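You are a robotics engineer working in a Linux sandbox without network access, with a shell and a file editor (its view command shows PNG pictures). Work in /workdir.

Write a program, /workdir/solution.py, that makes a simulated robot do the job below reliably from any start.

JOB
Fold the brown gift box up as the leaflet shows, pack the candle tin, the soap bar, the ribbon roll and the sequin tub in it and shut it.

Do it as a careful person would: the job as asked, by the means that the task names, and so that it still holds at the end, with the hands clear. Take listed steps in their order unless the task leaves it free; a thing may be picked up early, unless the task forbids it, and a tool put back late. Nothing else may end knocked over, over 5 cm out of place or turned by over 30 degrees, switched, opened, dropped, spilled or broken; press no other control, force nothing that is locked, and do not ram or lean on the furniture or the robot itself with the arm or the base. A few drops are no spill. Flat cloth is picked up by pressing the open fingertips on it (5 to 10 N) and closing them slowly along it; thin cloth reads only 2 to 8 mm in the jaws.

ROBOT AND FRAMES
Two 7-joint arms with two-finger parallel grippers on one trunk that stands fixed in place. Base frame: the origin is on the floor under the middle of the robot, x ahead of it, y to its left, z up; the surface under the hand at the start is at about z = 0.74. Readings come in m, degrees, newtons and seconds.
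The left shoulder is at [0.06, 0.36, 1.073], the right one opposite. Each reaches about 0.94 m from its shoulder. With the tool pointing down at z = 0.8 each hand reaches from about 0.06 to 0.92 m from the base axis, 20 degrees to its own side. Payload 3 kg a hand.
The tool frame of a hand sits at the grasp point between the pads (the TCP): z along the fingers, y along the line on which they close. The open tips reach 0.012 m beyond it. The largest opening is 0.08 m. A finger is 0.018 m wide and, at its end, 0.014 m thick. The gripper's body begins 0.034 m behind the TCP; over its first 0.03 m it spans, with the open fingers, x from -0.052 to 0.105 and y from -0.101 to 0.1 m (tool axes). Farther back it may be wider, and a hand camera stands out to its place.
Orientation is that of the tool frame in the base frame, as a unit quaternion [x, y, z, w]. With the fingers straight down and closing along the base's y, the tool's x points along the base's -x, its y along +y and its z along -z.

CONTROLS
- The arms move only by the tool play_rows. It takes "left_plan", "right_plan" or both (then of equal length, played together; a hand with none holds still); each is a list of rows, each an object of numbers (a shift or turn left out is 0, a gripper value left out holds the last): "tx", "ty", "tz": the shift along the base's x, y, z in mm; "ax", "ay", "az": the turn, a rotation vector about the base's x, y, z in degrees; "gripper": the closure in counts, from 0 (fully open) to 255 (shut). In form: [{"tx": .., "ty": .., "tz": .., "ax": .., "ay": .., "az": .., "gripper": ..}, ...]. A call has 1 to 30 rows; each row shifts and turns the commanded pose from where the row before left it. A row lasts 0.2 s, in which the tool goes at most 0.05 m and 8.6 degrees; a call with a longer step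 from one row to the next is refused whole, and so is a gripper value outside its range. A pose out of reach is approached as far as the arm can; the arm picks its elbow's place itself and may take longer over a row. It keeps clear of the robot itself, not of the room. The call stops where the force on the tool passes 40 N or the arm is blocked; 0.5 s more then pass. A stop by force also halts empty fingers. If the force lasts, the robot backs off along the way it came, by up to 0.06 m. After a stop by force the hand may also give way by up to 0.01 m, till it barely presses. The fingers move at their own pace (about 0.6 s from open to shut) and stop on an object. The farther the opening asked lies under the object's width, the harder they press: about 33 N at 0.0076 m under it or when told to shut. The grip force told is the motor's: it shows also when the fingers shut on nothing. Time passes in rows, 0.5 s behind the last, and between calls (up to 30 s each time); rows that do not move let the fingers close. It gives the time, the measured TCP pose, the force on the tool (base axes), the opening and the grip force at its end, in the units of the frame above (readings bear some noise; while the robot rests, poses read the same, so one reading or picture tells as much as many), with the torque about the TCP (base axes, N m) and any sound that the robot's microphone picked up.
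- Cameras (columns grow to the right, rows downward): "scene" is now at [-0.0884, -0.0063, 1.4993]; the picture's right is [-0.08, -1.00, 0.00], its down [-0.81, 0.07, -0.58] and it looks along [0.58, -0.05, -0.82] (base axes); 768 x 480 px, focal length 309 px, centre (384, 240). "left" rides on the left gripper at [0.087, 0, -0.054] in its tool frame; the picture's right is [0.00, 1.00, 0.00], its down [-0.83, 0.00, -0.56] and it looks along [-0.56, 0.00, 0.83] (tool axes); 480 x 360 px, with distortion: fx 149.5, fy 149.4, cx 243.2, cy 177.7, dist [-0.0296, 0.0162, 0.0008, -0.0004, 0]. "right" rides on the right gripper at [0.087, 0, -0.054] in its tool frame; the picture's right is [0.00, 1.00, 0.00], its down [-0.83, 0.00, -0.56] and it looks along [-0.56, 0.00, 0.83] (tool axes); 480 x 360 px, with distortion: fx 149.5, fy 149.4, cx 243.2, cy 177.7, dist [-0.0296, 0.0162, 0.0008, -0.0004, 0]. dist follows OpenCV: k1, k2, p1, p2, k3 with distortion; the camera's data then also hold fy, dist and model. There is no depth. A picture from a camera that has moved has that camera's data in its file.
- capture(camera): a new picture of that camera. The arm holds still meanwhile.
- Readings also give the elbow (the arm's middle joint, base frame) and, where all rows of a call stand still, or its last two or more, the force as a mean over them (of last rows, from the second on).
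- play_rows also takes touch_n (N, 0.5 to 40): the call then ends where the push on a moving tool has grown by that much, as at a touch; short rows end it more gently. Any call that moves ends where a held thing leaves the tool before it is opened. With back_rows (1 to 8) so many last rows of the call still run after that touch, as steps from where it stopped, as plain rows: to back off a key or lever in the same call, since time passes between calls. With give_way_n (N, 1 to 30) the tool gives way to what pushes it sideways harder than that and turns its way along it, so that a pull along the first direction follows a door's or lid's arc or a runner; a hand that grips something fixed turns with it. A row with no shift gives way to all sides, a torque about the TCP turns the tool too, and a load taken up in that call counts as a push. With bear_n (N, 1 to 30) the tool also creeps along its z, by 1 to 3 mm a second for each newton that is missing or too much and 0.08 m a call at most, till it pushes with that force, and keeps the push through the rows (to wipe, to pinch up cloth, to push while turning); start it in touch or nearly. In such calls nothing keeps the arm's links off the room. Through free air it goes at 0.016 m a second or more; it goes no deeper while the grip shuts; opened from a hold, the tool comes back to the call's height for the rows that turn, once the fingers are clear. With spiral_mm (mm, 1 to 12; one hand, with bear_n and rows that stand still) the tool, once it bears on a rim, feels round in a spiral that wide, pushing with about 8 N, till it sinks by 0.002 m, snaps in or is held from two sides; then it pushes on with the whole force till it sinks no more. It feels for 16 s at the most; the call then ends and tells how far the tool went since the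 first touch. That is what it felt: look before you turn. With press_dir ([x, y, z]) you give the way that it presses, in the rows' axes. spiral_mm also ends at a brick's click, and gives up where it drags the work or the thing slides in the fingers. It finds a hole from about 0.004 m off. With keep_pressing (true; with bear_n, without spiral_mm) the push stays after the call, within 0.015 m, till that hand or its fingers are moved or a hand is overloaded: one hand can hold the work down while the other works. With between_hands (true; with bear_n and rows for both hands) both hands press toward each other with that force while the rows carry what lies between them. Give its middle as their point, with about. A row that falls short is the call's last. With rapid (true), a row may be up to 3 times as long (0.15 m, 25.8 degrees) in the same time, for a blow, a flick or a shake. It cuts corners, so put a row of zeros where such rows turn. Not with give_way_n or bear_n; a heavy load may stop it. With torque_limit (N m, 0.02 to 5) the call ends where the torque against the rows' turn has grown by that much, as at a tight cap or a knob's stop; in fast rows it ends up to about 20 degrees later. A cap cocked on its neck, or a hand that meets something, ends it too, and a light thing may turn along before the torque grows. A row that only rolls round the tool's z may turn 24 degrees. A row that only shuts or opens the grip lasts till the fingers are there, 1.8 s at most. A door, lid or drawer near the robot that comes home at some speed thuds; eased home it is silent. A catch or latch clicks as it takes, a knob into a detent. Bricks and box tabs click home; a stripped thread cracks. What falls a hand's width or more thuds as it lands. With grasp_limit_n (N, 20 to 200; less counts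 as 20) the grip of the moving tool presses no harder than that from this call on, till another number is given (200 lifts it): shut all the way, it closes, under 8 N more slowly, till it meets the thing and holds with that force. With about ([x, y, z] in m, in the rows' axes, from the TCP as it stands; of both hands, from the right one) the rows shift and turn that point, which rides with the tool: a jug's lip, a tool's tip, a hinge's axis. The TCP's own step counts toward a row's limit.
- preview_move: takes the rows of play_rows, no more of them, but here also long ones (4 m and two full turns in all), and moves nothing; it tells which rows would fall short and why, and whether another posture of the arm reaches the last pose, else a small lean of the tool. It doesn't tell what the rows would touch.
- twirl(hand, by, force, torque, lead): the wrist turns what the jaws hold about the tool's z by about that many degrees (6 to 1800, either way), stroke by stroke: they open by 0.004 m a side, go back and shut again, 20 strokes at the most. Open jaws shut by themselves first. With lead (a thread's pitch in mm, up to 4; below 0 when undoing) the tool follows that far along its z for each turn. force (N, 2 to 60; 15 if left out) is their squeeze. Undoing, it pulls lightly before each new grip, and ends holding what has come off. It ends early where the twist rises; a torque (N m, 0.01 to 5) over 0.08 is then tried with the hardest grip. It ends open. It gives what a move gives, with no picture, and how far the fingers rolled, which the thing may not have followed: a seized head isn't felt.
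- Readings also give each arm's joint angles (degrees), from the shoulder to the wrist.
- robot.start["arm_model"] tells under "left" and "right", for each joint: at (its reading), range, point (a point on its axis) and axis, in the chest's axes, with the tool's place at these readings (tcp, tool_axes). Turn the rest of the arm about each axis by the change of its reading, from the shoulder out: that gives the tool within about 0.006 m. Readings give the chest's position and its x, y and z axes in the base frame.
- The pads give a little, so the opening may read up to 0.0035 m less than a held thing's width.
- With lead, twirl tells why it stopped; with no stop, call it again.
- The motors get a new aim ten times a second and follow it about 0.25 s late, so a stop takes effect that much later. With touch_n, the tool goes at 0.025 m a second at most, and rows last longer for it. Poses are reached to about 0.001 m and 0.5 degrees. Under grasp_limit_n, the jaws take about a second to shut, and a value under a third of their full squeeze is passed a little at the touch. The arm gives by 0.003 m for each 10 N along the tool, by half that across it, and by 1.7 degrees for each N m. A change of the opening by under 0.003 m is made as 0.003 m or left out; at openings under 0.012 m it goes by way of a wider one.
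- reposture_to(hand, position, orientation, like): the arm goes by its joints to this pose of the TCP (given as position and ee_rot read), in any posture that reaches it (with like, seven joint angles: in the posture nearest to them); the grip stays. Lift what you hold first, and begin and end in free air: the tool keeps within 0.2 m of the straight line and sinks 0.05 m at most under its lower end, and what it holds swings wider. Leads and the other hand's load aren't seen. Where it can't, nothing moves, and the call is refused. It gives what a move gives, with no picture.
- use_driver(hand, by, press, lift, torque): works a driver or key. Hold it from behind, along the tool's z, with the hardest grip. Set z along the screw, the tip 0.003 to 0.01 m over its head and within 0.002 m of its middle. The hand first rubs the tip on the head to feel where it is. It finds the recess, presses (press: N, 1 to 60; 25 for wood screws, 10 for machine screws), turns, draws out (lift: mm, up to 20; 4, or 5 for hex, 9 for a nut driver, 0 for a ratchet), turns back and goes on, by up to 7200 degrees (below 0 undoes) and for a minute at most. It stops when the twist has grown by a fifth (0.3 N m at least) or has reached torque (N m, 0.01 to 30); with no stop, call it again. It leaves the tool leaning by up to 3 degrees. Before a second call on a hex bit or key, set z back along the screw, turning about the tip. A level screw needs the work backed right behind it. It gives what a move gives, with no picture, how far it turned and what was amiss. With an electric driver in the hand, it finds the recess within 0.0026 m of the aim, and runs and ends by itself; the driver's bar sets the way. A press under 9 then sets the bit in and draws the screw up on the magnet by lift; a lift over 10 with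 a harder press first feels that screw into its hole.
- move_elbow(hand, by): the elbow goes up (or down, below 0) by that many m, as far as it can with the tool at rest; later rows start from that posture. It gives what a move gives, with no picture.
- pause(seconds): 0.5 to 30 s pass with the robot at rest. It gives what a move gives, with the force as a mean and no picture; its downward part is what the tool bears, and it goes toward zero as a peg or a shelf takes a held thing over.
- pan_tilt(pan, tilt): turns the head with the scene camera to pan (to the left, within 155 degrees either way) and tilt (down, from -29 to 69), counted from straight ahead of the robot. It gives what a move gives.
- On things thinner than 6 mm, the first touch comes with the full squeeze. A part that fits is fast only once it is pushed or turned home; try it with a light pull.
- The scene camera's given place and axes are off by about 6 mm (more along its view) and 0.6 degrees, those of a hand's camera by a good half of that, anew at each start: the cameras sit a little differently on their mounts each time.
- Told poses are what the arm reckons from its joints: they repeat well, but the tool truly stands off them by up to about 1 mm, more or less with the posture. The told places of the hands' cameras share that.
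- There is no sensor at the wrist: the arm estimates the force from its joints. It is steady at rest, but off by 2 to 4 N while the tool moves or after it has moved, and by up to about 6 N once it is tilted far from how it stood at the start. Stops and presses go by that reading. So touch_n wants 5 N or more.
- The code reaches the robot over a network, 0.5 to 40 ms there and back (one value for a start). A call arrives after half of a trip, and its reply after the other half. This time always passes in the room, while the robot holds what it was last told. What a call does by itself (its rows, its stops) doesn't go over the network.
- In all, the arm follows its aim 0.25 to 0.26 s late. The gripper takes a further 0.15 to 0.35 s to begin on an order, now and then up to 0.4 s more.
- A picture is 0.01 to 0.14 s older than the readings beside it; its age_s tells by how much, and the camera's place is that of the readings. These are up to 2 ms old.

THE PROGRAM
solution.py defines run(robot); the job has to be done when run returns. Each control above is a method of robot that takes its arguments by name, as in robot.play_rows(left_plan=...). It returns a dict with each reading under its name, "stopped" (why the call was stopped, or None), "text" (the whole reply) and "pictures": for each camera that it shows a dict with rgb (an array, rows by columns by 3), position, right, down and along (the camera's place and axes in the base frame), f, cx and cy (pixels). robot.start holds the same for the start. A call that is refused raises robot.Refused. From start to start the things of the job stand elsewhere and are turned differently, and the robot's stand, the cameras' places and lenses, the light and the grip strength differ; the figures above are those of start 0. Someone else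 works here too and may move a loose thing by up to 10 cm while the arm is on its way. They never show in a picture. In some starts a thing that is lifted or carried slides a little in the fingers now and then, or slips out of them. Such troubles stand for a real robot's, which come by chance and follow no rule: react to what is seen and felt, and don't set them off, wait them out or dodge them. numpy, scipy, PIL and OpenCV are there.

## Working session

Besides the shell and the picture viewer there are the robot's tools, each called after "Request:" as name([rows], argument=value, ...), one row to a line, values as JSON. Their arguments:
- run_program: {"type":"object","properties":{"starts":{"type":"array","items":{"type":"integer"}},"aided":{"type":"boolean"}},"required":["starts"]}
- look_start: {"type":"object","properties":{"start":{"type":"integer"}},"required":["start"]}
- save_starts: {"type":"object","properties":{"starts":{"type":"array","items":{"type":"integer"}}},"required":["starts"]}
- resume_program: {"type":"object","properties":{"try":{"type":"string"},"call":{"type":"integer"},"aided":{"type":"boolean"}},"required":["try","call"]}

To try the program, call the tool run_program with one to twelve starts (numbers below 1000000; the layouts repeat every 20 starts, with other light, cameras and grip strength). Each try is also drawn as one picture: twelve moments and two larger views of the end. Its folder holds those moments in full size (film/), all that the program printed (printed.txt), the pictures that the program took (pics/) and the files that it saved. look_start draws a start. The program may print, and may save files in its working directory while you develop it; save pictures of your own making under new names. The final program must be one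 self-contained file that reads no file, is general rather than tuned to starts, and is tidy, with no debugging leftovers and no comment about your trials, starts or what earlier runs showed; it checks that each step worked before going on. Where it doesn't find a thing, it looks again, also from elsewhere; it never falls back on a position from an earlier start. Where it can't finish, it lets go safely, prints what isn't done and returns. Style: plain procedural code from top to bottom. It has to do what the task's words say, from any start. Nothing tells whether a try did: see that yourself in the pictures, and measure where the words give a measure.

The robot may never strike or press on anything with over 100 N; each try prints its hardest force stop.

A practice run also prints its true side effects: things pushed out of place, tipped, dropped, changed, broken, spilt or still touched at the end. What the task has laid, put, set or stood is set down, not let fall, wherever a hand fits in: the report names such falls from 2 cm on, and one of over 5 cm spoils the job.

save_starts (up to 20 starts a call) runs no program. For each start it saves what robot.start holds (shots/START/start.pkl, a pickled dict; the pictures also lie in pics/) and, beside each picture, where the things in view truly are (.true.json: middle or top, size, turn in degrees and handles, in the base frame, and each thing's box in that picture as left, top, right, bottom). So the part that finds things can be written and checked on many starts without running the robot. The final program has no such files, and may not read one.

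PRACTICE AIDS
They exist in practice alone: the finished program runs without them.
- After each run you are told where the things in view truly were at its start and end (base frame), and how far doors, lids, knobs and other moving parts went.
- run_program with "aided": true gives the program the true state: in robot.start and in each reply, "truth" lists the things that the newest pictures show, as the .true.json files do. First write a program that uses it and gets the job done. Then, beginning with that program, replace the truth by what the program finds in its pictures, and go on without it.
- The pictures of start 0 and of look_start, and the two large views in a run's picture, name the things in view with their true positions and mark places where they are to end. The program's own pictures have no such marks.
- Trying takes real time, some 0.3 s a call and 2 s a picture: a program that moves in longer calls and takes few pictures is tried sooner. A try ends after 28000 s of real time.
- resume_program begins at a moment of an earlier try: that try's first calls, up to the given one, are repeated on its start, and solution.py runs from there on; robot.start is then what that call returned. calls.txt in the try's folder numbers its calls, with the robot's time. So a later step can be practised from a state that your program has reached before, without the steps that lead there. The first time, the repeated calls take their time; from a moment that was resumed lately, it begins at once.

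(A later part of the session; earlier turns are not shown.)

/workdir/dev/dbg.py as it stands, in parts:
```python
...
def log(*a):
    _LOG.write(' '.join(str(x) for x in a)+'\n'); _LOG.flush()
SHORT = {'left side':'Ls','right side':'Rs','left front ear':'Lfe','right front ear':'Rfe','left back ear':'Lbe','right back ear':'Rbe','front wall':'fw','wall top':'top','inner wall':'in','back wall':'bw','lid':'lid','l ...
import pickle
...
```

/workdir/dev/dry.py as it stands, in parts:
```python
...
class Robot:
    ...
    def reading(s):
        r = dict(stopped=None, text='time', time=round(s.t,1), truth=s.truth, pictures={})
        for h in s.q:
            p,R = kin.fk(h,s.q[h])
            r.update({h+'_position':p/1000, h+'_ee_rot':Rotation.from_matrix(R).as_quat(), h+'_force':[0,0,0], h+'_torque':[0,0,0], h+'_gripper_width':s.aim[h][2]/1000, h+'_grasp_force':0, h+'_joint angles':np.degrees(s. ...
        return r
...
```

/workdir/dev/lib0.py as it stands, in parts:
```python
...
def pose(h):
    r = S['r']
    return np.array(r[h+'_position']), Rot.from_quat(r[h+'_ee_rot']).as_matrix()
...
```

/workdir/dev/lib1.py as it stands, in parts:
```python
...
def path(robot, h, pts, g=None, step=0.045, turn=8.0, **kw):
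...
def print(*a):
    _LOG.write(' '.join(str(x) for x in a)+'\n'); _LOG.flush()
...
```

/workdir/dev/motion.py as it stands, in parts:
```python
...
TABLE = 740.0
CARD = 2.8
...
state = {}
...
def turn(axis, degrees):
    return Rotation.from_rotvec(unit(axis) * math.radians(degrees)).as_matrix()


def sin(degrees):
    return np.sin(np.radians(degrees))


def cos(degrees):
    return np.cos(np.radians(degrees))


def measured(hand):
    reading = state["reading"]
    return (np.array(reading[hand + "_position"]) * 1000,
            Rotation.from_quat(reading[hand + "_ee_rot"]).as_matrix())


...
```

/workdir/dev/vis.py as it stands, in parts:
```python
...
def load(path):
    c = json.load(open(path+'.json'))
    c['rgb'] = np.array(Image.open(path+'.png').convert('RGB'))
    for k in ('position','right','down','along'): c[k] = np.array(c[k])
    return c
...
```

View /workdir/pics/a.png

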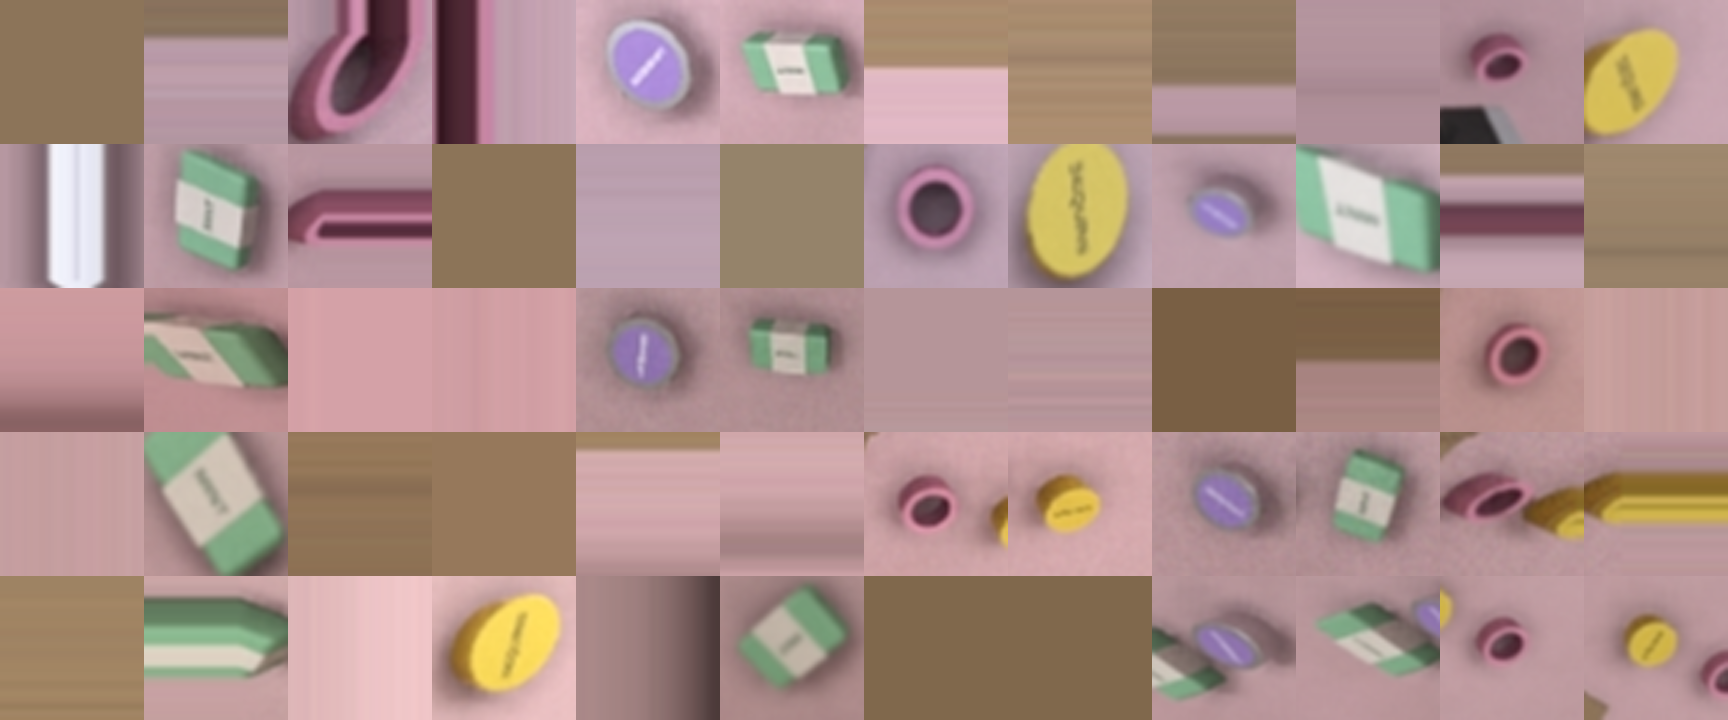

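```bash
cd /workdir; python3 - <<'E'
import pickle
s=pickle.load(open('shots/0/start.pkl','rb'))
print(list(s)); 
for c in ('left','scene'): print({k:v for k,v in s['pictures'][c].items() if k!='rgb'})
E
ls runs/005_start8/pics | head -40 | tr '\n' ' '
cat > dev/see.py <<'E'

# Colours as (log red/green, log blue/green), counted from the table's pink.
CARD_TINT = np.array([-0.01, -0.30])


def prism(outline, top, foot=0):
    """The corners of an upright convex body, from one half of its outline."""
    return np.array([(sx * x, y, z) for x, y in outline for sx in (1, -1) for z in (foot, top)], float)


def drum(radius, top, foot=0):
    return prism([(radius * sin(a), radius * cos(a)) for a in range(0, 181, 15)], top, foot)


PANELS = {
    "floor": prism([(96.5, -91.5), (96.5, 144)], CARD),
    "sides": prism([(140, -147), (149, -138), (149, 138), (140, 147)], CARD),
    "front wall": prism([(98, -145), (98, -91.5)], CARD),
    "inner wall": prism([(92, -204), (92, -145)], CARD),
    "lid": prism([(92, 144), (92, 317)], CARD),
    "wings": prism([(92, 150), (109, 157), (123, 170), (137, 197), (137, 292), (92, 310)], CARD),
    "flap": prism([(87, 317), (76, 362.7)], CARD),
}
TRAY = prism([(98, -93.2), (98, 88)], 55.5)


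def capture(robot, camera):
    """A picture with each pixel's colour; the table's pink is the commonest colour that has card beside it."""
    picture = dict(robot.capture(camera=camera)["pictures"][camera], camera=camera)
    rgb = cv2.GaussianBlur(picture["rgb"].astype(np.float32) + 1, (0, 0), 0.6)
    tint = np.log(rgb[..., [0, 2]] / rgb[..., [1]])
    if camera not in state["pink"]:
        counts = np.histogram2d(*tint.reshape(-1, 2).T, 200, [(-1, 1)] * 2)[0]
        counts = cv2.GaussianBlur(counts, (0, 0), 1.5)
        pairs = counts * np.roll(counts, np.rint(-100 * CARD_TINT).astype(int), (0, 1))
        state["pink"][camera] = np.array(np.unravel_index(pairs.argmax(), pairs.shape)) / 100 - 0.995
    picture["tint"] = (tint - state["pink"][camera]).astype(np.float32)
    picture["tint"][rgb.max(axis=2) < 35] = np.nan
    return picture


def lens(picture):
    """The camera's place and axes, corrected for the way it sits on its mount."""
    mount = state["mount"].get(picture["camera"], np.zeros(6))
    axes = np.column_stack([picture["right"], picture["down"], picture["along"]])
    return 1000 * np.array(picture["position"]) + axes @ mount[:3], axes @ Rotation.from_rotvec(mount[3:], degrees=True).as_matrix()


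def grid(middle, half, step):
    steps = np.arange(-(half // step), half // step + 1) * step
    return np.stack(np.meshgrid(middle[0] + steps, middle[1] + steps, [TABLE], indexing="ij"), axis=-1)[:, :, 0]


def tints_at(picture, points):
    eye, axes = lens(picture)
    x, y, depth = np.moveaxis((points - eye) @ axes, -1, 0)
    x, y = (np.clip(v / np.maximum(depth, 1e-3), -5, 5) for v in (x, y))
    k1, k2, p1, p2, k3 = picture.get("dist", [0] * 5)
    r2 = x * x + y * y
    bulge = 1 + r2 * (k1 + r2 * (k2 + r2 * k3))
    column = picture["cx"] - 0.5 + picture["f"] * (x * bulge + 2 * p1 * x * y + p2 * (r2 + 2 * x * x))
    row = picture["cy"] - 0.5 + picture.get("fy", picture["f"]) * (y * bulge + p1 * (r2 + 2 * y * y) + 2 * p2 * x * y)
    row[r2 > 4.5] = -9
    return cv2.remap(picture["tint"], column.astype(np.float32), row.astype(np.float32), cv2.INTER_LINEAR, borderValue=(np.nan, np.nan))


def like(tints, tint, within):
    return (np.linalg.norm(tints - tint, axis=-1) < within).astype(np.uint8)


def beside(mask, solid, reach):
    return cv2.dilate(cv2.erode(mask, np.ones((solid, solid))), np.ones((reach, reach)))


def frame_of(pose):
    """Origin and axes of the box: y toward the lid, x away from the robot."""
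    axes = turn(Z, pose[2])
    return np.array([pose[0], pose[1], TABLE]), axes * [np.sign(axes[0, 0]) or 1, 1, 1]


def outside(points, eye, pose, bodies):
    """How far points of the table lie outside the outline of the bodies, as seen from the eye."""
    origin, axes = frame_of(pose)
    gaps = []
    for body in bodies:
        rays = origin + body @ axes.T - eye
        sides = ConvexHull(eye[:2] + rays[:, :2] * (TABLE - eye[2]) / rays[:, 2:]).equations
        gaps.append((points[..., :2] @ sides[:, :2].T + sides[:, 2]).max(axis=-1))
    return np.min(gaps, axis=0)


def card_edges(picture, pose):
    """Rays, in the camera's axes, to where card meets table."""
    points = grid(pose, 420, 1)
    tints = tints_at(picture, points)
    border = cv2.morphologyEx((tints[..., 1] < CARD_TINT[1] / 2).astype(np.uint8), cv2.MORPH_GRADIENT, np.ones((3, 3)))
    border &= beside(like(tints, 0, 0.11), 5, 15) & beside(like(tints, CARD_TINT, 0.16), 5, 15)
    eye, axes = lens(picture)
    return (points[border > 0][::3] - eye) @ axes


def edge_misses(picture, rays, pose):
    eye, axes = lens(picture)
    rays = rays @ axes.T
    return outside(eye + rays * (TABLE - eye[2]) / rays[:, 2:], eye, pose, state["bodies"].values())


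def search_box(pictures, middle, half, yaws):
    """The rough pose at which the box covers the most card next to the table, and the least table."""
    step, size = 4, 420
    points, patch = grid(middle, half + size, step), grid(middle, size, step)
    views = []
    for picture in pictures:
        tints = tints_at(picture, points)
        table = like(tints, 0, 0.11)
        views.append((lens(picture)[0], np.float32(like(tints, CARD_TINT, 0.13) & beside(table, 3, 9)) - table))
    found = []
    for yaw in yaws:
        score = sum(cv2.matchTemplate(view, np.float32(outside(patch, eye, (*middle[:2], yaw), state["bodies"].values()) < 0), cv2.TM_CCORR)
                    for eye, view in views)
        found.append((score.max(), *grid(middle, half, step).reshape(-1, 3)[score.argmax(), :2], yaw))
    return np.array(max(found)[1:])


def fit_box(pictures, pose, cameras=()):
    """Fit the pose, and the mounts of the cameras named, to the card's edges; also tells the length of edge that fits."""
    edges = [(picture, card_edges(picture, pose)) for picture in pictures]

    def misses(values):
        state["mount"].update(zip(cameras, values[3:].reshape(-1, 6)))
        seen = [edge_misses(picture, rays, values[:3]) * 250 / np.linalg.norm(rays, axis=1) for picture, rays in edges]
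        return np.concatenate([*seen, (values[:3] - pose) / 20, values[3:] / 10])

    values = np.concatenate([pose, np.zeros(6 * len(cameras))])
    for within in (14, 6, 3):
        edges = [(picture, rays[abs(edge_misses(picture, rays, values[:3])) < within]) for picture, rays in edges]
        values = least_squares(misses, values, loss="cauchy", f_scale=within / 4, xtol=1e-5).x
    return values[:3], 1.5 * np.sum(abs(misses(values)) < 1.5)
E
cat > /tmp/t1.py <<'E'
import sys, json, pickle, time; sys.path.insert(0,'/workdir/dev')
from scipy.spatial import ConvexHull
from scipy.optimize import least_squares
exec(open('/workdir/dev/motion.py').read()+open('/workdir/dev/see.py').read())
from PIL import Image
np.set_printoptions(suppress=True, precision=2, linewidth=220)
L = pickle.load(open('dev/layouts.pkl','rb'))
class R:
    def __init__(s,n): s.s=pickle.load(open(f'shots/{n}/start.pkl','rb'))
    def capture(s,camera): return s.s
acc=np.zeros((170*5,600*3+1))
allp=[]
for n in range(20):
    state.update(pink={},mount={},bodies=dict(PANELS)); r=R(n); t=time.time()
    P=[capture(r,c) for c in ('scene','left','right')]
    p0=search_box(P[:1],(550,0),400,range(0,360,4)); t1=time.time()
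    b=L[n]['things']['brown gift box']; tp=np.array([b['centre'][0]*1000,b['centre'][1]*1000,b['yaw']])
    d=lambda p:(p-tp+180)%360-180
    s=f'{n} {d(p0)} {t1-t:.1f}s'
    for q in P:
        p,l=fit_box([q],p0); s+=f" | {state['pink'][q['camera']]} {d(p)} {l:.0f}"
        if q['camera']!='scene' and l>700:
            eye,ax=lens(q); rr=card_edges(q,p)@ax.T; pts=eye+rr; o,F=frame_of(p); allp.append(((pts-o)@F)[np.linalg.norm(rr,axis=1)<450])
    print(s, '%.1f'%(time.time()-t1))
pickle.dump(np.vstack(allp),open('/tmp/pts.pkl','wb'))
E
python3 /tmp/t1.py
```

```text
['stopped', 'text', 'time', 'left_position', 'left_ee_rot', 'left_force', 'left_torque', 'left_gripper_width', 'left_grasp_force', 'left_joint angles', 'left_elbow', 'right_position', 'right_ee_rot', 'right_force', 'right_torque', 'right_gripper_width', 'right_grasp_force', 'right_joint angles', 'right_elbow', 'chest position', 'chest axes', 'head pan, tilt', 'pictures', 'arm_model']
{'position': array([0.5249, 0.0422, 1.1183]), 'right': array([-1.3e-03,  1.0e+00, -2.0e-04]), 'down': array([0.8264, 0.0012, 0.563 ]), 'along': array([ 5.630e-01,  6.000e-04, -8.264e-01]), 'f': 149.5, 'cx': 243.2, 'cy': 177.7, 'fy': 149.4, 'dist': array([-0.0296,  0.0162,  0.0008, -0.0004,  0.    ]), 'model': 'radial', 'age_s': 0.104}
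{'position': array([-0.0884, -0.0063,  1.4993]), 'right': array([-0.0829, -0.9966,  0.    ]), 'down': array([-0.8125,  0.0676, -0.579 ]), 'along': array([ 0.577 , -0.048 , -0.8153]), 'f': 309.2, 'cx': 384.0, 'cy': 240.0, 'age_s': 0.092}
000_left.json 000_left.png 000_right.json 000_right.png 000_scene.json 000_scene.png 0 [ 18. -20.   0.] 2.3s | [0.22 0.07] [ 15.45 -17.97  -0.3 ] 1830 | [0.18 0.08] [-3.12  0.75 -0.66] 219 | [0.2  0.07] [-1.43  4.13 -0.58] 315 0.4
1 [1. 6. 1.] 2.2s | [0.19 0.06] [0.39 6.02 0.79] 1580 | [0.19 0.07] [-4.25 -0.38 -0.32] 676 | [0.19 0.07] [ 0.28 -1.24 -0.33] 891 0.5
2 [ 9. -2. -1.] 2.3s | [0.19 0.05] [ 7.44 -1.83 -0.72] 1520 | [0.15 0.1 ] [-5.2  -0.37 -1.04] 490 | [0.17 0.07] [-0.7  -1.92 -0.33] 1058 0.4
3 [  8. -13.  -2.] 2.2s | [0.2  0.03] [  8.71 -11.35  -0.09] 1833 | [0.3  0.03] [-2.51 -8.24 -0.35] 1094 | [0.2  0.03] [-2.86 -1.54 -0.72] 1134 0.5
4 [-3.  0. -1.] 2.3s | [0.2  0.02] [-2.06  1.15  0.5 ] 1695 | [ 0.24 -0.03] [-5.85  5.91 -0.25] 946 | [0.22 0.01] [-2.6   1.49 -0.12] 657 0.4
5 [10. -5.  1.] 2.2s | [0.22 0.03] [ 8.03 -3.87 -0.94] 1198 | [0.22 0.03] [ 6.03 -1.79 -0.08] 1036 | [0.2  0.03] [-2.47 -1.23  0.  ] 778 0.5
6 [-1.  0.  0.] 2.3s | [0.21 0.02] [-0.53  0.35  0.33] 1400 | [0.2  0.01] [-1.74  1.41 -0.17] 924 | [ 0.22 -0.01] [-4.62  0.19 -0.18] 609 0.4
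7 [-22.   7.  -3.] 2.1s | [0.15 0.11] [-21.2    8.25  -2.01] 812 | [0.2  0.03] [-2.18 -1.58 -0.22] 684 | [0.17 0.06] [-6.63  5.3  -1.9 ] 549 0.4
8 [ 4. -1.  1.] 2.2s | [0.19 0.08] [-1.74 -0.73 -0.13] 778 | [0.18 0.09] [ 1.29  4.6  -0.09] 1476 | [0.21 0.06] [ 4.71  3.71 -0.25] 1052 0.5
9 [4. 8. 1.] 2.2s | [0.17 0.07] [5.11 7.85 0.58] 1754 | [0.21 0.04] [-1.73 -2.29  0.9 ] 614 | [0.19 0.05] [-1.95 -1.51  0.49] 974 0.5
10 [ 4. -6.  2.] 2.3s | [0.17 0.06] [ 4.36 -2.41  0.32] 1794 | [0.2  0.11] [ 3.51 -3.96  0.26] 722 | [0.21 0.03] [ 0.5  -5.52 -0.11] 1612 0.6
11 [25.  4.  0.] 2.2s | [0.21 0.06] [23.88  6.23  0.18] 1456 | [0.16 0.08] [-0.39  0.95  0.42] 456 | [0.16 0.09] [-4.68 -3.31  0.24] 312 0.3
12 [-2.  6.  0.] 2.2s | [0.18 0.07] [-2.83  6.86  0.52] 1112 | [0.24 0.04] [ 2.51 -3.81 -0.05] 962 | [0.18 0.08] [-4.64  4.85  0.31] 924 0.5
13 [-1.  0.  0.] 2.2s | [0.21 0.04] [2.49 0.38 0.7 ] 1257 | [0.18 0.06] [-1.54  1.12 -0.55] 844 | [0.18 0.07] [-1.01 -1.43  0.53] 842 0.5
14 [-18.  -4.   0.] 2.2s | [0.19 0.06] [-18.38  -3.26   0.91] 867 | [0.18 0.07] [-6.32  1.99 -0.56] 572 | [0.2  0.04] [-4.04 -4.14  0.2 ] 1010 0.4
15 [ -6. -11.   0.] 2.2s | [0.22 0.04] [ -4.72 -10.58  -0.4 ] 1914 | [0.19 0.05] [ 1.69  1.41 -0.13] 672 | [0.22 0.04] [-2.91 -0.32 -0.04] 1120 0.4
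16 [0. 2. 0.] 2.2s | [0.19 0.04] [3.62 2.53 0.14] 837 | [0.18 0.06] [-5.21  0.03  0.27] 722 | [0.19 0.06] [0.48 4.31 0.06] 705 0.5
17 [ 8. -4. -1.] 2.2s | [0.21 0.04] [10.47 -2.04  0.16] 1868 | [0.2  0.03] [-5.23  6.48  0.35] 465 | [0.22 0.03] [ 2.73 -0.06  0.01] 632 0.4
18 [-12.  -5.   0.] 2.2s | [0.2  0.05] [-13.    -7.01  -0.13] 1284 | [0.16 0.07] [-4.57 -2.38 -0.49] 816 | [ 0.38 -0.06] [-2.72  0.89 -0.24] 1052 0.5
19 [-4. 14.  0.] 2.2s | [0.18 0.06] [-2.99 13.47  1.09] 1860 | [0.17 0.07] [4.16 3.56 0.43] 909 | [0.19 0.02] [ 0.57 -2.88  0.29] 858 0.5
```

```bash
cd /workdir; ls; ls dev runs | head -100; wc -l dev/*.py; cat dev/build.sh; cat dev/motion.py
```

```text
dev
pics
runs
shots
solution.py
start0
dev:
build.sh
dbg.py
dry.py
fold.py
kin.py
last.sh
layouts.pkl
layouts.py
lib0.py
lib1.py
motion.py
see.py
vis.py

runs:
002_start0
003_start8
004_start8
005_start8
006_start8
007_start8
008_start8
009_start16
010_start8
011_start8
012_start8
013_start14
014_start8
015_start8
016_start8
017_start8
018_start8
019_start8
020_start8
021_start8
022_start8
023_start8
024_start8
025_start8
026_start8
027_start8
028_start8
029_start8
030_start8
031_start8
032_start8
033_start8
034_start8
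035_start8
036_start8
037_start8
038_start8
039_start8
040_start8
   71 dev/dbg.py
   41 dev/dry.py
  174 dev/fold.py
   55 dev/kin.py
   27 dev/layouts.py
   31 dev/lib0.py
   39 dev/lib1.py
  136 dev/motion.py
  138 dev/see.py
   22 dev/vis.py
  734 total
#!/bin/bash
cd /workdir; cat dev/motion.py dev/kin.py dev/dbg.py dev/fold.py > solution.py; sed 's/^def run(/def main(/' >> solution.py
cat >> solution.py <<'R'

def run(robot):
    try: main(robot)
    except Trouble as e:
        log('TROUBLE', e); snap(robot, 'left', 'right', 'scene'); rep('trouble', 'left'); rep('trouble', 'right')
R
if [ -n "$1" ]; then python3 - $1 $2 >> solution.py <<'P'
import sys; sys.path.insert(0,'dev')
from kin import load_rec
t = [float(l.split()[1]) for l in open(f'runs/{sys.argv[1]}/calls.txt') if l.split()[0]==sys.argv[2]][0]
r = min(load_rec(f'runs/{sys.argv[1]}/rec.pkl'), key=lambda r: abs(r['time']-t))
assert abs(r['time']-t) < 0.15, 'no record at that time'
print('RESUME =', dict(aim={h:(a[0].tolist(),a[1].tolist(),float(a[2])) for h,a in r['aim'].items()}, frame=[v.tolist() for v in r['frame']]))
P
fi
import math

import cv2
import numpy as np
from scipy.spatial.transform import Rotation

TABLE = 740.0
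CARD = 2.8
TIP = 12.0
FINGER = 14.0
X, Y, Z = np.eye(3)

BASES = {"left": np.array([60.0, 360.0, 0.0]), "right": np.array([60.0, -360.0, 0.0])}

state = {}


class Trouble(Exception):
    """A step cannot be done."""


def unit(v):
    return np.asarray(v, float) / np.linalg.norm(v)


def turn(axis, degrees):
    return Rotation.from_rotvec(unit(axis) * math.radians(degrees)).as_matrix()


def sin(degrees):
    return np.sin(np.radians(degrees))


def cos(degrees):
    return np.cos(np.radians(degrees))


def measured(hand):
    reading = state["reading"]
    return (np.array(reading[hand + "_position"]) * 1000,
            Rotation.from_quat(reading[hand + "_ee_rot"]).as_matrix())


def force(hand):
    return np.array(state["reading"][hand + "_force"])


def rows_for(hand, stops, speed):
    place, axes, gap = state["aim"][hand]
    rows = []
    for new_place, new_axes, gap in stops:
        spin = Rotation.from_matrix(new_axes @ axes.T).as_rotvec(degrees=True)
        count = max(1, math.ceil(max(np.linalg.norm(new_place - place) / (0.2 * speed), np.linalg.norm(spin) / 8)))
        for i in range(1, count + 1):
            part = Rotation.from_rotvec(spin * i / count, degrees=True).as_matrix()
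            rows.append((place + (new_place - place) * i / count, part @ axes, gap))
        place, axes = new_place, new_axes
    return rows


def move_both(robot, ways, speed=200, **options):
    """Lead each hand through its stops (place, axes, opening); tells whether all of them were reached."""
    aims = {hand: rows_for(hand, stops, speed) for hand, stops in ways.items()}
    count = max(len(rows) for rows in aims.values())
    watch(aims)
    for first in range(0, count, 30):
        plans = {}
        for hand, rows in aims.items():
            plan = plans[hand + "_plan"] = []
            for i in range(first, min(first + 30, count)):
                place, axes, gap = rows[min(i, len(rows) - 1)]
                old_place, old_axes, _ = state["aim"][hand]
                spin = Rotation.from_matrix(axes @ old_axes.T).as_rotvec(degrees=True)
                row = dict(zip(("tx", "ty", "tz", "ax", "ay", "az"), map(float, [*(place - old_place), *spin])))
                plan.append(dict(row, gripper=int(round(255 * (1 - gap / 80)))))
                state["aim"][hand] = (place, axes, gap)
        reading = state["reading"] = robot.play_rows(**plans, **options)
        note(reading)
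        halted = reading["stopped"] or "short" in reading["text"]
        if halted or "bear_n" in options:
            for hand in BASES:
                state["aim"][hand] = (*measured(hand), state["aim"][hand][2])
        if "passed its limit" in reading["text"]:
            raise Trouble("a hand met something")
        if halted:
            return False
    return True


def move(robot, hand, stops, speed=200, **options):
    return move_both(robot, {hand: stops}, speed, **options)


def at(point, camera, gap, fingers=-Z, across=0.0, side=X, ahead=0.0, depth=0.0):
    """A stop, from box coordinates: the fingertips' end lies at point."""
    origin, frame = state["frame"]
    z = unit(fingers)
    x = unit(camera - z * (camera @ z))
    y = np.cross(z, x)
    y = y if y @ side > 0 else -y
    place = origin + frame @ (np.asarray(point, float) - (TIP - depth) * z - across * y - ahead * x)
    x, z = frame @ x, frame @ z
    return place, np.column_stack([x, np.cross(z, x), z]), gap


def raised(stop, height):
    place, axes, gap = stop
    return np.array([place[0], place[1], max(place[2], TABLE + height)]), axes, gap


def shifted(stop, by):
    return stop[0] + by, stop[1], stop[2]


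def over_to(hand, stop, height=90):
    here, there = raised(state["aim"][hand], height), raised(stop, height)
    if np.trace(here[1].T @ there[1]) > -0.5:
        return [here, there, stop]
    return [here, ((here[0] + there[0]) / 2, np.column_stack([-X, Y, -Z]), stop[2]), there, stop]


def leaning(toward, degrees):
    """The fingers' direction when the wrist leans toward a level direction."""
    return -Z * cos(degrees) - toward * sin(degrees)


def pressed(hand, stop, sink):
    """The aim that presses straight down; the arm, as it gives, would else slide away from its base."""
    back = BASES[hand] - stop[0] * [1, 1, 0]
    return shifted(stop, sink * (0.38 * unit(back) - Z))


def hold(robot, hand, stop, sink=10, height=90):
    move(robot, hand, over_to(hand, shifted(stop, 8 * Z), height))
    move(robot, hand, [shifted(stop, Z), pressed(hand, stop, sink)], speed=25)
    rep('hold', hand)
```

```bash
cd /workdir; cat dev/fold.py
```

```text
def lift_edge(robot, hand, arc, out, first, overhangs=False):
    """Push a fingertip against the cut edge of a flap and raise it by friction; gives how far off the edge lay."""
    out = state["frame"][1] @ out
    start = arc[0]
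    move(robot, hand, over_to(hand, shifted(start, 8 * out + 6 * Z)))
    move(robot, hand, [shifted(start, 8 * out - (9 if overhangs else 2.5) * Z)], speed=12)
    level = (measured(hand)[0] - start[0])[2] * Z - 0.6 * Z; rep('table', hand)
    for count in (first, len(arc))[overhangs:]:
        asked = -3
        for _ in range(5):
            move(robot, hand, [shifted(start, level + asked * out)], speed=25)
            found = (measured(hand)[0] - start[0]) @ out; rep(f'edge {asked:.1f} {found:.1f}', hand)
            if found - asked > 3.5:
                break
            asked = max(found - 5.5, -16)
        push = np.interp(range(len(arc)), (first, len(arc)), (5, 1))
        way = [shifted(stop, level + (found - depth) * out) for stop, depth in zip(arc[:count], push)]
        move(robot, hand, way + way[-1:] * 3); rep('lifted', hand)
        if count < len(arc):
            clear = shifted(start, level + (found + 5) * out)
            move(robot, hand, [raised(clear, way[-1][0][2] - TABLE), shifted(clear, 3 * Z)], speed=50)
            move(robot, hand, [shifted(clear, -Z)], speed=10); rep('rest', hand)
    return (found + 1) * out


def crease(robot, hand, hinge, out, length, camera, final, lean=0, overhangs=False):
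    """Lift a flat flap by its edge and bend it over, so far that it springs back to upright."""
    hinge = np.array([*hinge, 0.0])

    def corner(reach, height, angle=0):
        fingers = leaning(camera, np.interp(angle, (45, 105), (0, lean))) + np.interp(angle, (20, 90), (0.03, -0.15)) * out
        return at(hinge + reach * out + height * Z, camera, 0, fingers, -FINGER, out, 9)

    arc = [corner(length * cos(a), length * sin(a), a) for a in range(0, 61, 4)]
    offset = lift_edge(robot, hand, arc, out, 7, overhangs)
    way = [corner(length * cos(a) + CARD / 2, length * sin(a) - 10, a) for a in (75, 90)]
    way += [corner((length - 10) * cos(a) + CARD / 2 * sin(a), (length - 10) * sin(a) + CARD / 2 * (1 - cos(a)), a) for a in np.linspace(105, final, 4)]
    way = [shifted(stop, offset) for stop in way]
    move(robot, hand, way + way[-1:] * 18, speed=50); rep('bent', hand)
    move(robot, hand, way[-2:-5:-1] + [corner(8, length - 10, 105), corner(8, 78, 105)], speed=80); rep('done', hand)


def fold_ear(robot, hand, sx, sy, final=168):
    hinge = np.array([sx * 100, sy * 88.0, 25.0])
    out, along = sx * X, sy * Y

    def push(a):
        ray = along * cos(a) - out * sin(a)
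        normal = out * cos(a) + along * sin(a)
        fingers = leaning(out, 12 * cos(a))
        return at(hinge + 42 * ray + normal * (CARD / 2 + FINGER * abs(normal[0]) + 9 * abs(normal[1])), along, 0, fingers)

    move(robot, hand, over_to(hand, push(-30)))
    move(robot, hand, [push(a) for a in np.linspace(0, 90, 7)], speed=60); rep('ear 90', hand)
    move(robot, hand, [push(a) for a in np.linspace(105, final, 5)] + [push(final)] * 15, speed=60); rep('ear bent', hand)
    move(robot, hand, [push(130), push(100), push(85), raised(push(85), 90)], speed=100); rep('ear done', hand)


def drag(robot, A, B, goal):
    origin, frame = state["frame"]
    spots = {B: np.array([50, -20, CARD]), A: np.array([50, 250, CARD])}
    for hand, spot in spots.items():
        hold(robot, hand, at(spot, -X, 0), sink=3, height=40)
    spin = np.degrees(np.arctan2(frame[1, 0], frame[0, 0]))
    ways = {A: [], B: []}
    for part in np.linspace(0, 1, int(np.linalg.norm(goal - origin) / 5 + abs(spin)) + 2)[1:]:
        state["frame"] = origin + (goal - origin) * part, turn(Z, -spin * part) @ frame
        for hand, spot in spots.items():
            ways[hand].append(pressed(hand, at(spot, -X, 0), 3))
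    move_both(robot, ways); rep('dragged', A)
    move_both(robot, {hand: [raised(state["aim"][hand], 60)] for hand in spots})


def nudge_side(robot, hand, sx, y, camera, final=94):
    out = sx * X
    push = lambda a: at((sx * (98 + 40 * cos(a)), y, 41), camera, 0, leaning(out, 8), -FINGER, out)
    move(robot, hand, over_to(hand, push(55)))
    move(robot, hand, [push(final)] * 4, speed=30); rep('nudged', hand)
    move(robot, hand, [push(65), raised(push(65), 90)], speed=100); rep('nudge done', hand)


def roll_front_wall(robot, hand, x=25, gap=32):
    def face(wall, curl, reach):
        angles = np.array([wall, wall + curl / 2, wall + curl, wall + curl - 90])
        lengths = np.array([53.1, 7.1, reach, CARD / 2])
        return np.array([x, -91.8 - lengths @ cos(angles), CARD / 2 + lengths @ sin(angles)])

    def outer(point, lean=-2):
        return at(point, -X, gap, leaning(-Y, lean), gap / 2 + FINGER, Y)

    def inner(point, lean, gap=gap):
        return at(point, -X, gap, leaning(-Y, lean), gap / 2, Y)

    lift_edge(robot, hand, [outer(face(a, min(a, 18), 51)) for a in np.arange(0, 46, 1.8)], -Y, 12)
    for p, lean in ((face(58, 18, 51) - 9 * Z, 3), (face(72, 18, 42), 8), (face(90, 20, 42), 10), (face(91, 45, 40), 12), (face(91, 75, 38), 15)):
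        move(robot, hand, [outer(p, lean)], speed=50); rep('wall', hand)
    for z, lean in ((58, 15), (48, 12), (38, 8), (30, 4), (22, 0)):
        move(robot, hand, [inner((x, -93.2 + gap * cos(lean) - 2, z), lean)], speed=25); rep('roll', hand)
    for g in (24, 18, 14):
        move(robot, hand, [inner((x, -93.2 + g, 22), 0, g)] * 4, speed=25); rep('close', hand); log(state['reading'][hand + '_grasp_force'])


def lid_point(x, wall, lid, along, inward):
    angles = np.array([wall, wall + lid, wall + lid + 90])
    lengths = np.array([53, along, inward])
    return np.array([x, 91.4 + lengths @ cos(angles), CARD / 2 + lengths @ sin(angles)])


def front(y, z):
    return at((0, y, z), Y, 70, leaning(-Y, 60), ahead=-9)


def raise_back_wall(robot, hand, sx):
    def pinch(wall, gap):
        return at(lid_point(sx * 92, wall, wall / 5, 125, 24), Y, gap, leaning(Y, 20 - wall))

    move(robot, hand, over_to(hand, pinch(0, 30))); rep('at wing', hand)
    move(robot, hand, [pinch(0, 0)], grasp_limit_n=20); rep('pinched', hand)
    move(robot, hand, [pinch(a, 0) for a in range(5, 56, 5)] + [pinch(55, 0)] * 10, speed=100); rep('raise', hand)
    move(robot, hand, [pinch(a, 0) for a in (45, 35, 22)]); rep('back', hand)
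    move(robot, hand, [pinch(22, 30)], grasp_limit_n=200); rep('open', hand)
    move(robot, hand, [shifted(pinch(22, 30), 60 * Z)]); rep('off', hand)


# back wall, lid, distance from the lid's crease, lean, roll, opening
LID_WAY = np.array([(5, 0, 171, 45, 0, 0), (20, 2, 167, 55, 0, 0), (45, 10, 160, 55, 0, 0), (62, 14, 153, 45, 0, 0),
                    (90, 18, 135, 35, 90, 0), (90, 45, 95, 35, 90, 80), (90, 58, 62, 35, 90, 80), (90, 64, 64, 40, 90, 80)])


def lid_push(wall, lid, along, lean, roll, gap):
    point = lid_point(0, wall, lid, along, -CARD / 2 - 8 * abs(sin(wall + lid + lean)))
    return at(point, -Y * cos(roll) - X * sin(roll), gap, leaning(Y, lean), (gap + FINGER) / 2 * sin(roll), -Y)


def lid_way(first, last):
    stages = np.linspace(first, last, int(abs(last - first) * 6) + 1)
    return [lid_push(*(np.interp(stage, range(len(LID_WAY)), column) for column in LID_WAY.T)) for stage in stages]


def straddle(lid, behind=0):
    return lid_push(90, lid, (87 * cos(104 - lid) - behind - 1) / sin(lid), 104 - lid, 90, 80)


def shut_lid(robot, hand, helper):
    back = state['frame'][1] @ Y
    move(robot, hand, over_to(hand, shifted(lid_way(0, 0)[0], 45 * back), 200)); rep('behind', hand)
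    for k in range(4):
        move(robot, hand, lid_way(k, k + 1), speed=100); rep('push', hand)
    move(robot, hand, lid_way(4, 4) * 10); snap(robot, 'scene'); rep('dwell', hand)
    move(robot, hand, lid_way(4, 0.5), speed=150); snap(robot, 'scene'); rep('back', hand)
    for k in range(1, 7):
        move(robot, hand, lid_way(k, k + 1), speed=100); rep('push', hand)
    move(robot, hand, [straddle(64)], speed=30); rep('straddle', hand)
    snap(robot, hand, helper, 'scene')
    move(robot, helper, [front(-90, 59), front(-130, 62), front(-130, 76)], speed=40); rep('helper off', hand)
    move(robot, hand, [straddle(72)], speed=60); rep('ready', hand)
    snap(robot, helper)
    for p in ((-112, 72), (-99, 63), (-86, 60)):
        move(robot, helper, [front(*p)], speed=30); rep('tuck', helper)
    snap(robot, helper)
    for a in (74, 76, 78):
        move(robot, hand, [straddle(a)]); rep(f'lay {a}', hand)
    move(robot, helper, [front(-110, 62)], speed=30); rep('tucked', helper)
    snap(robot, helper)
    for a in (82, 86, 90, 92, 94):
        move(robot, hand, [straddle(a)], speed=40); rep(f'lay {a}', hand)
    move(robot, hand, [straddle(94)] * 15); rep('dwell', hand)
    for a in (88, 80):
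        move(robot, hand, [straddle(a, 5)], speed=40); rep(f'up {a}', hand)
    move(robot, hand, [raised(straddle(80, 15), 170)])
    snap(robot, hand, helper)
    for _ in range(3):
        state['reading'] = robot.pause(seconds=10); note(state['reading']); rep('wait'); log(angles())
```

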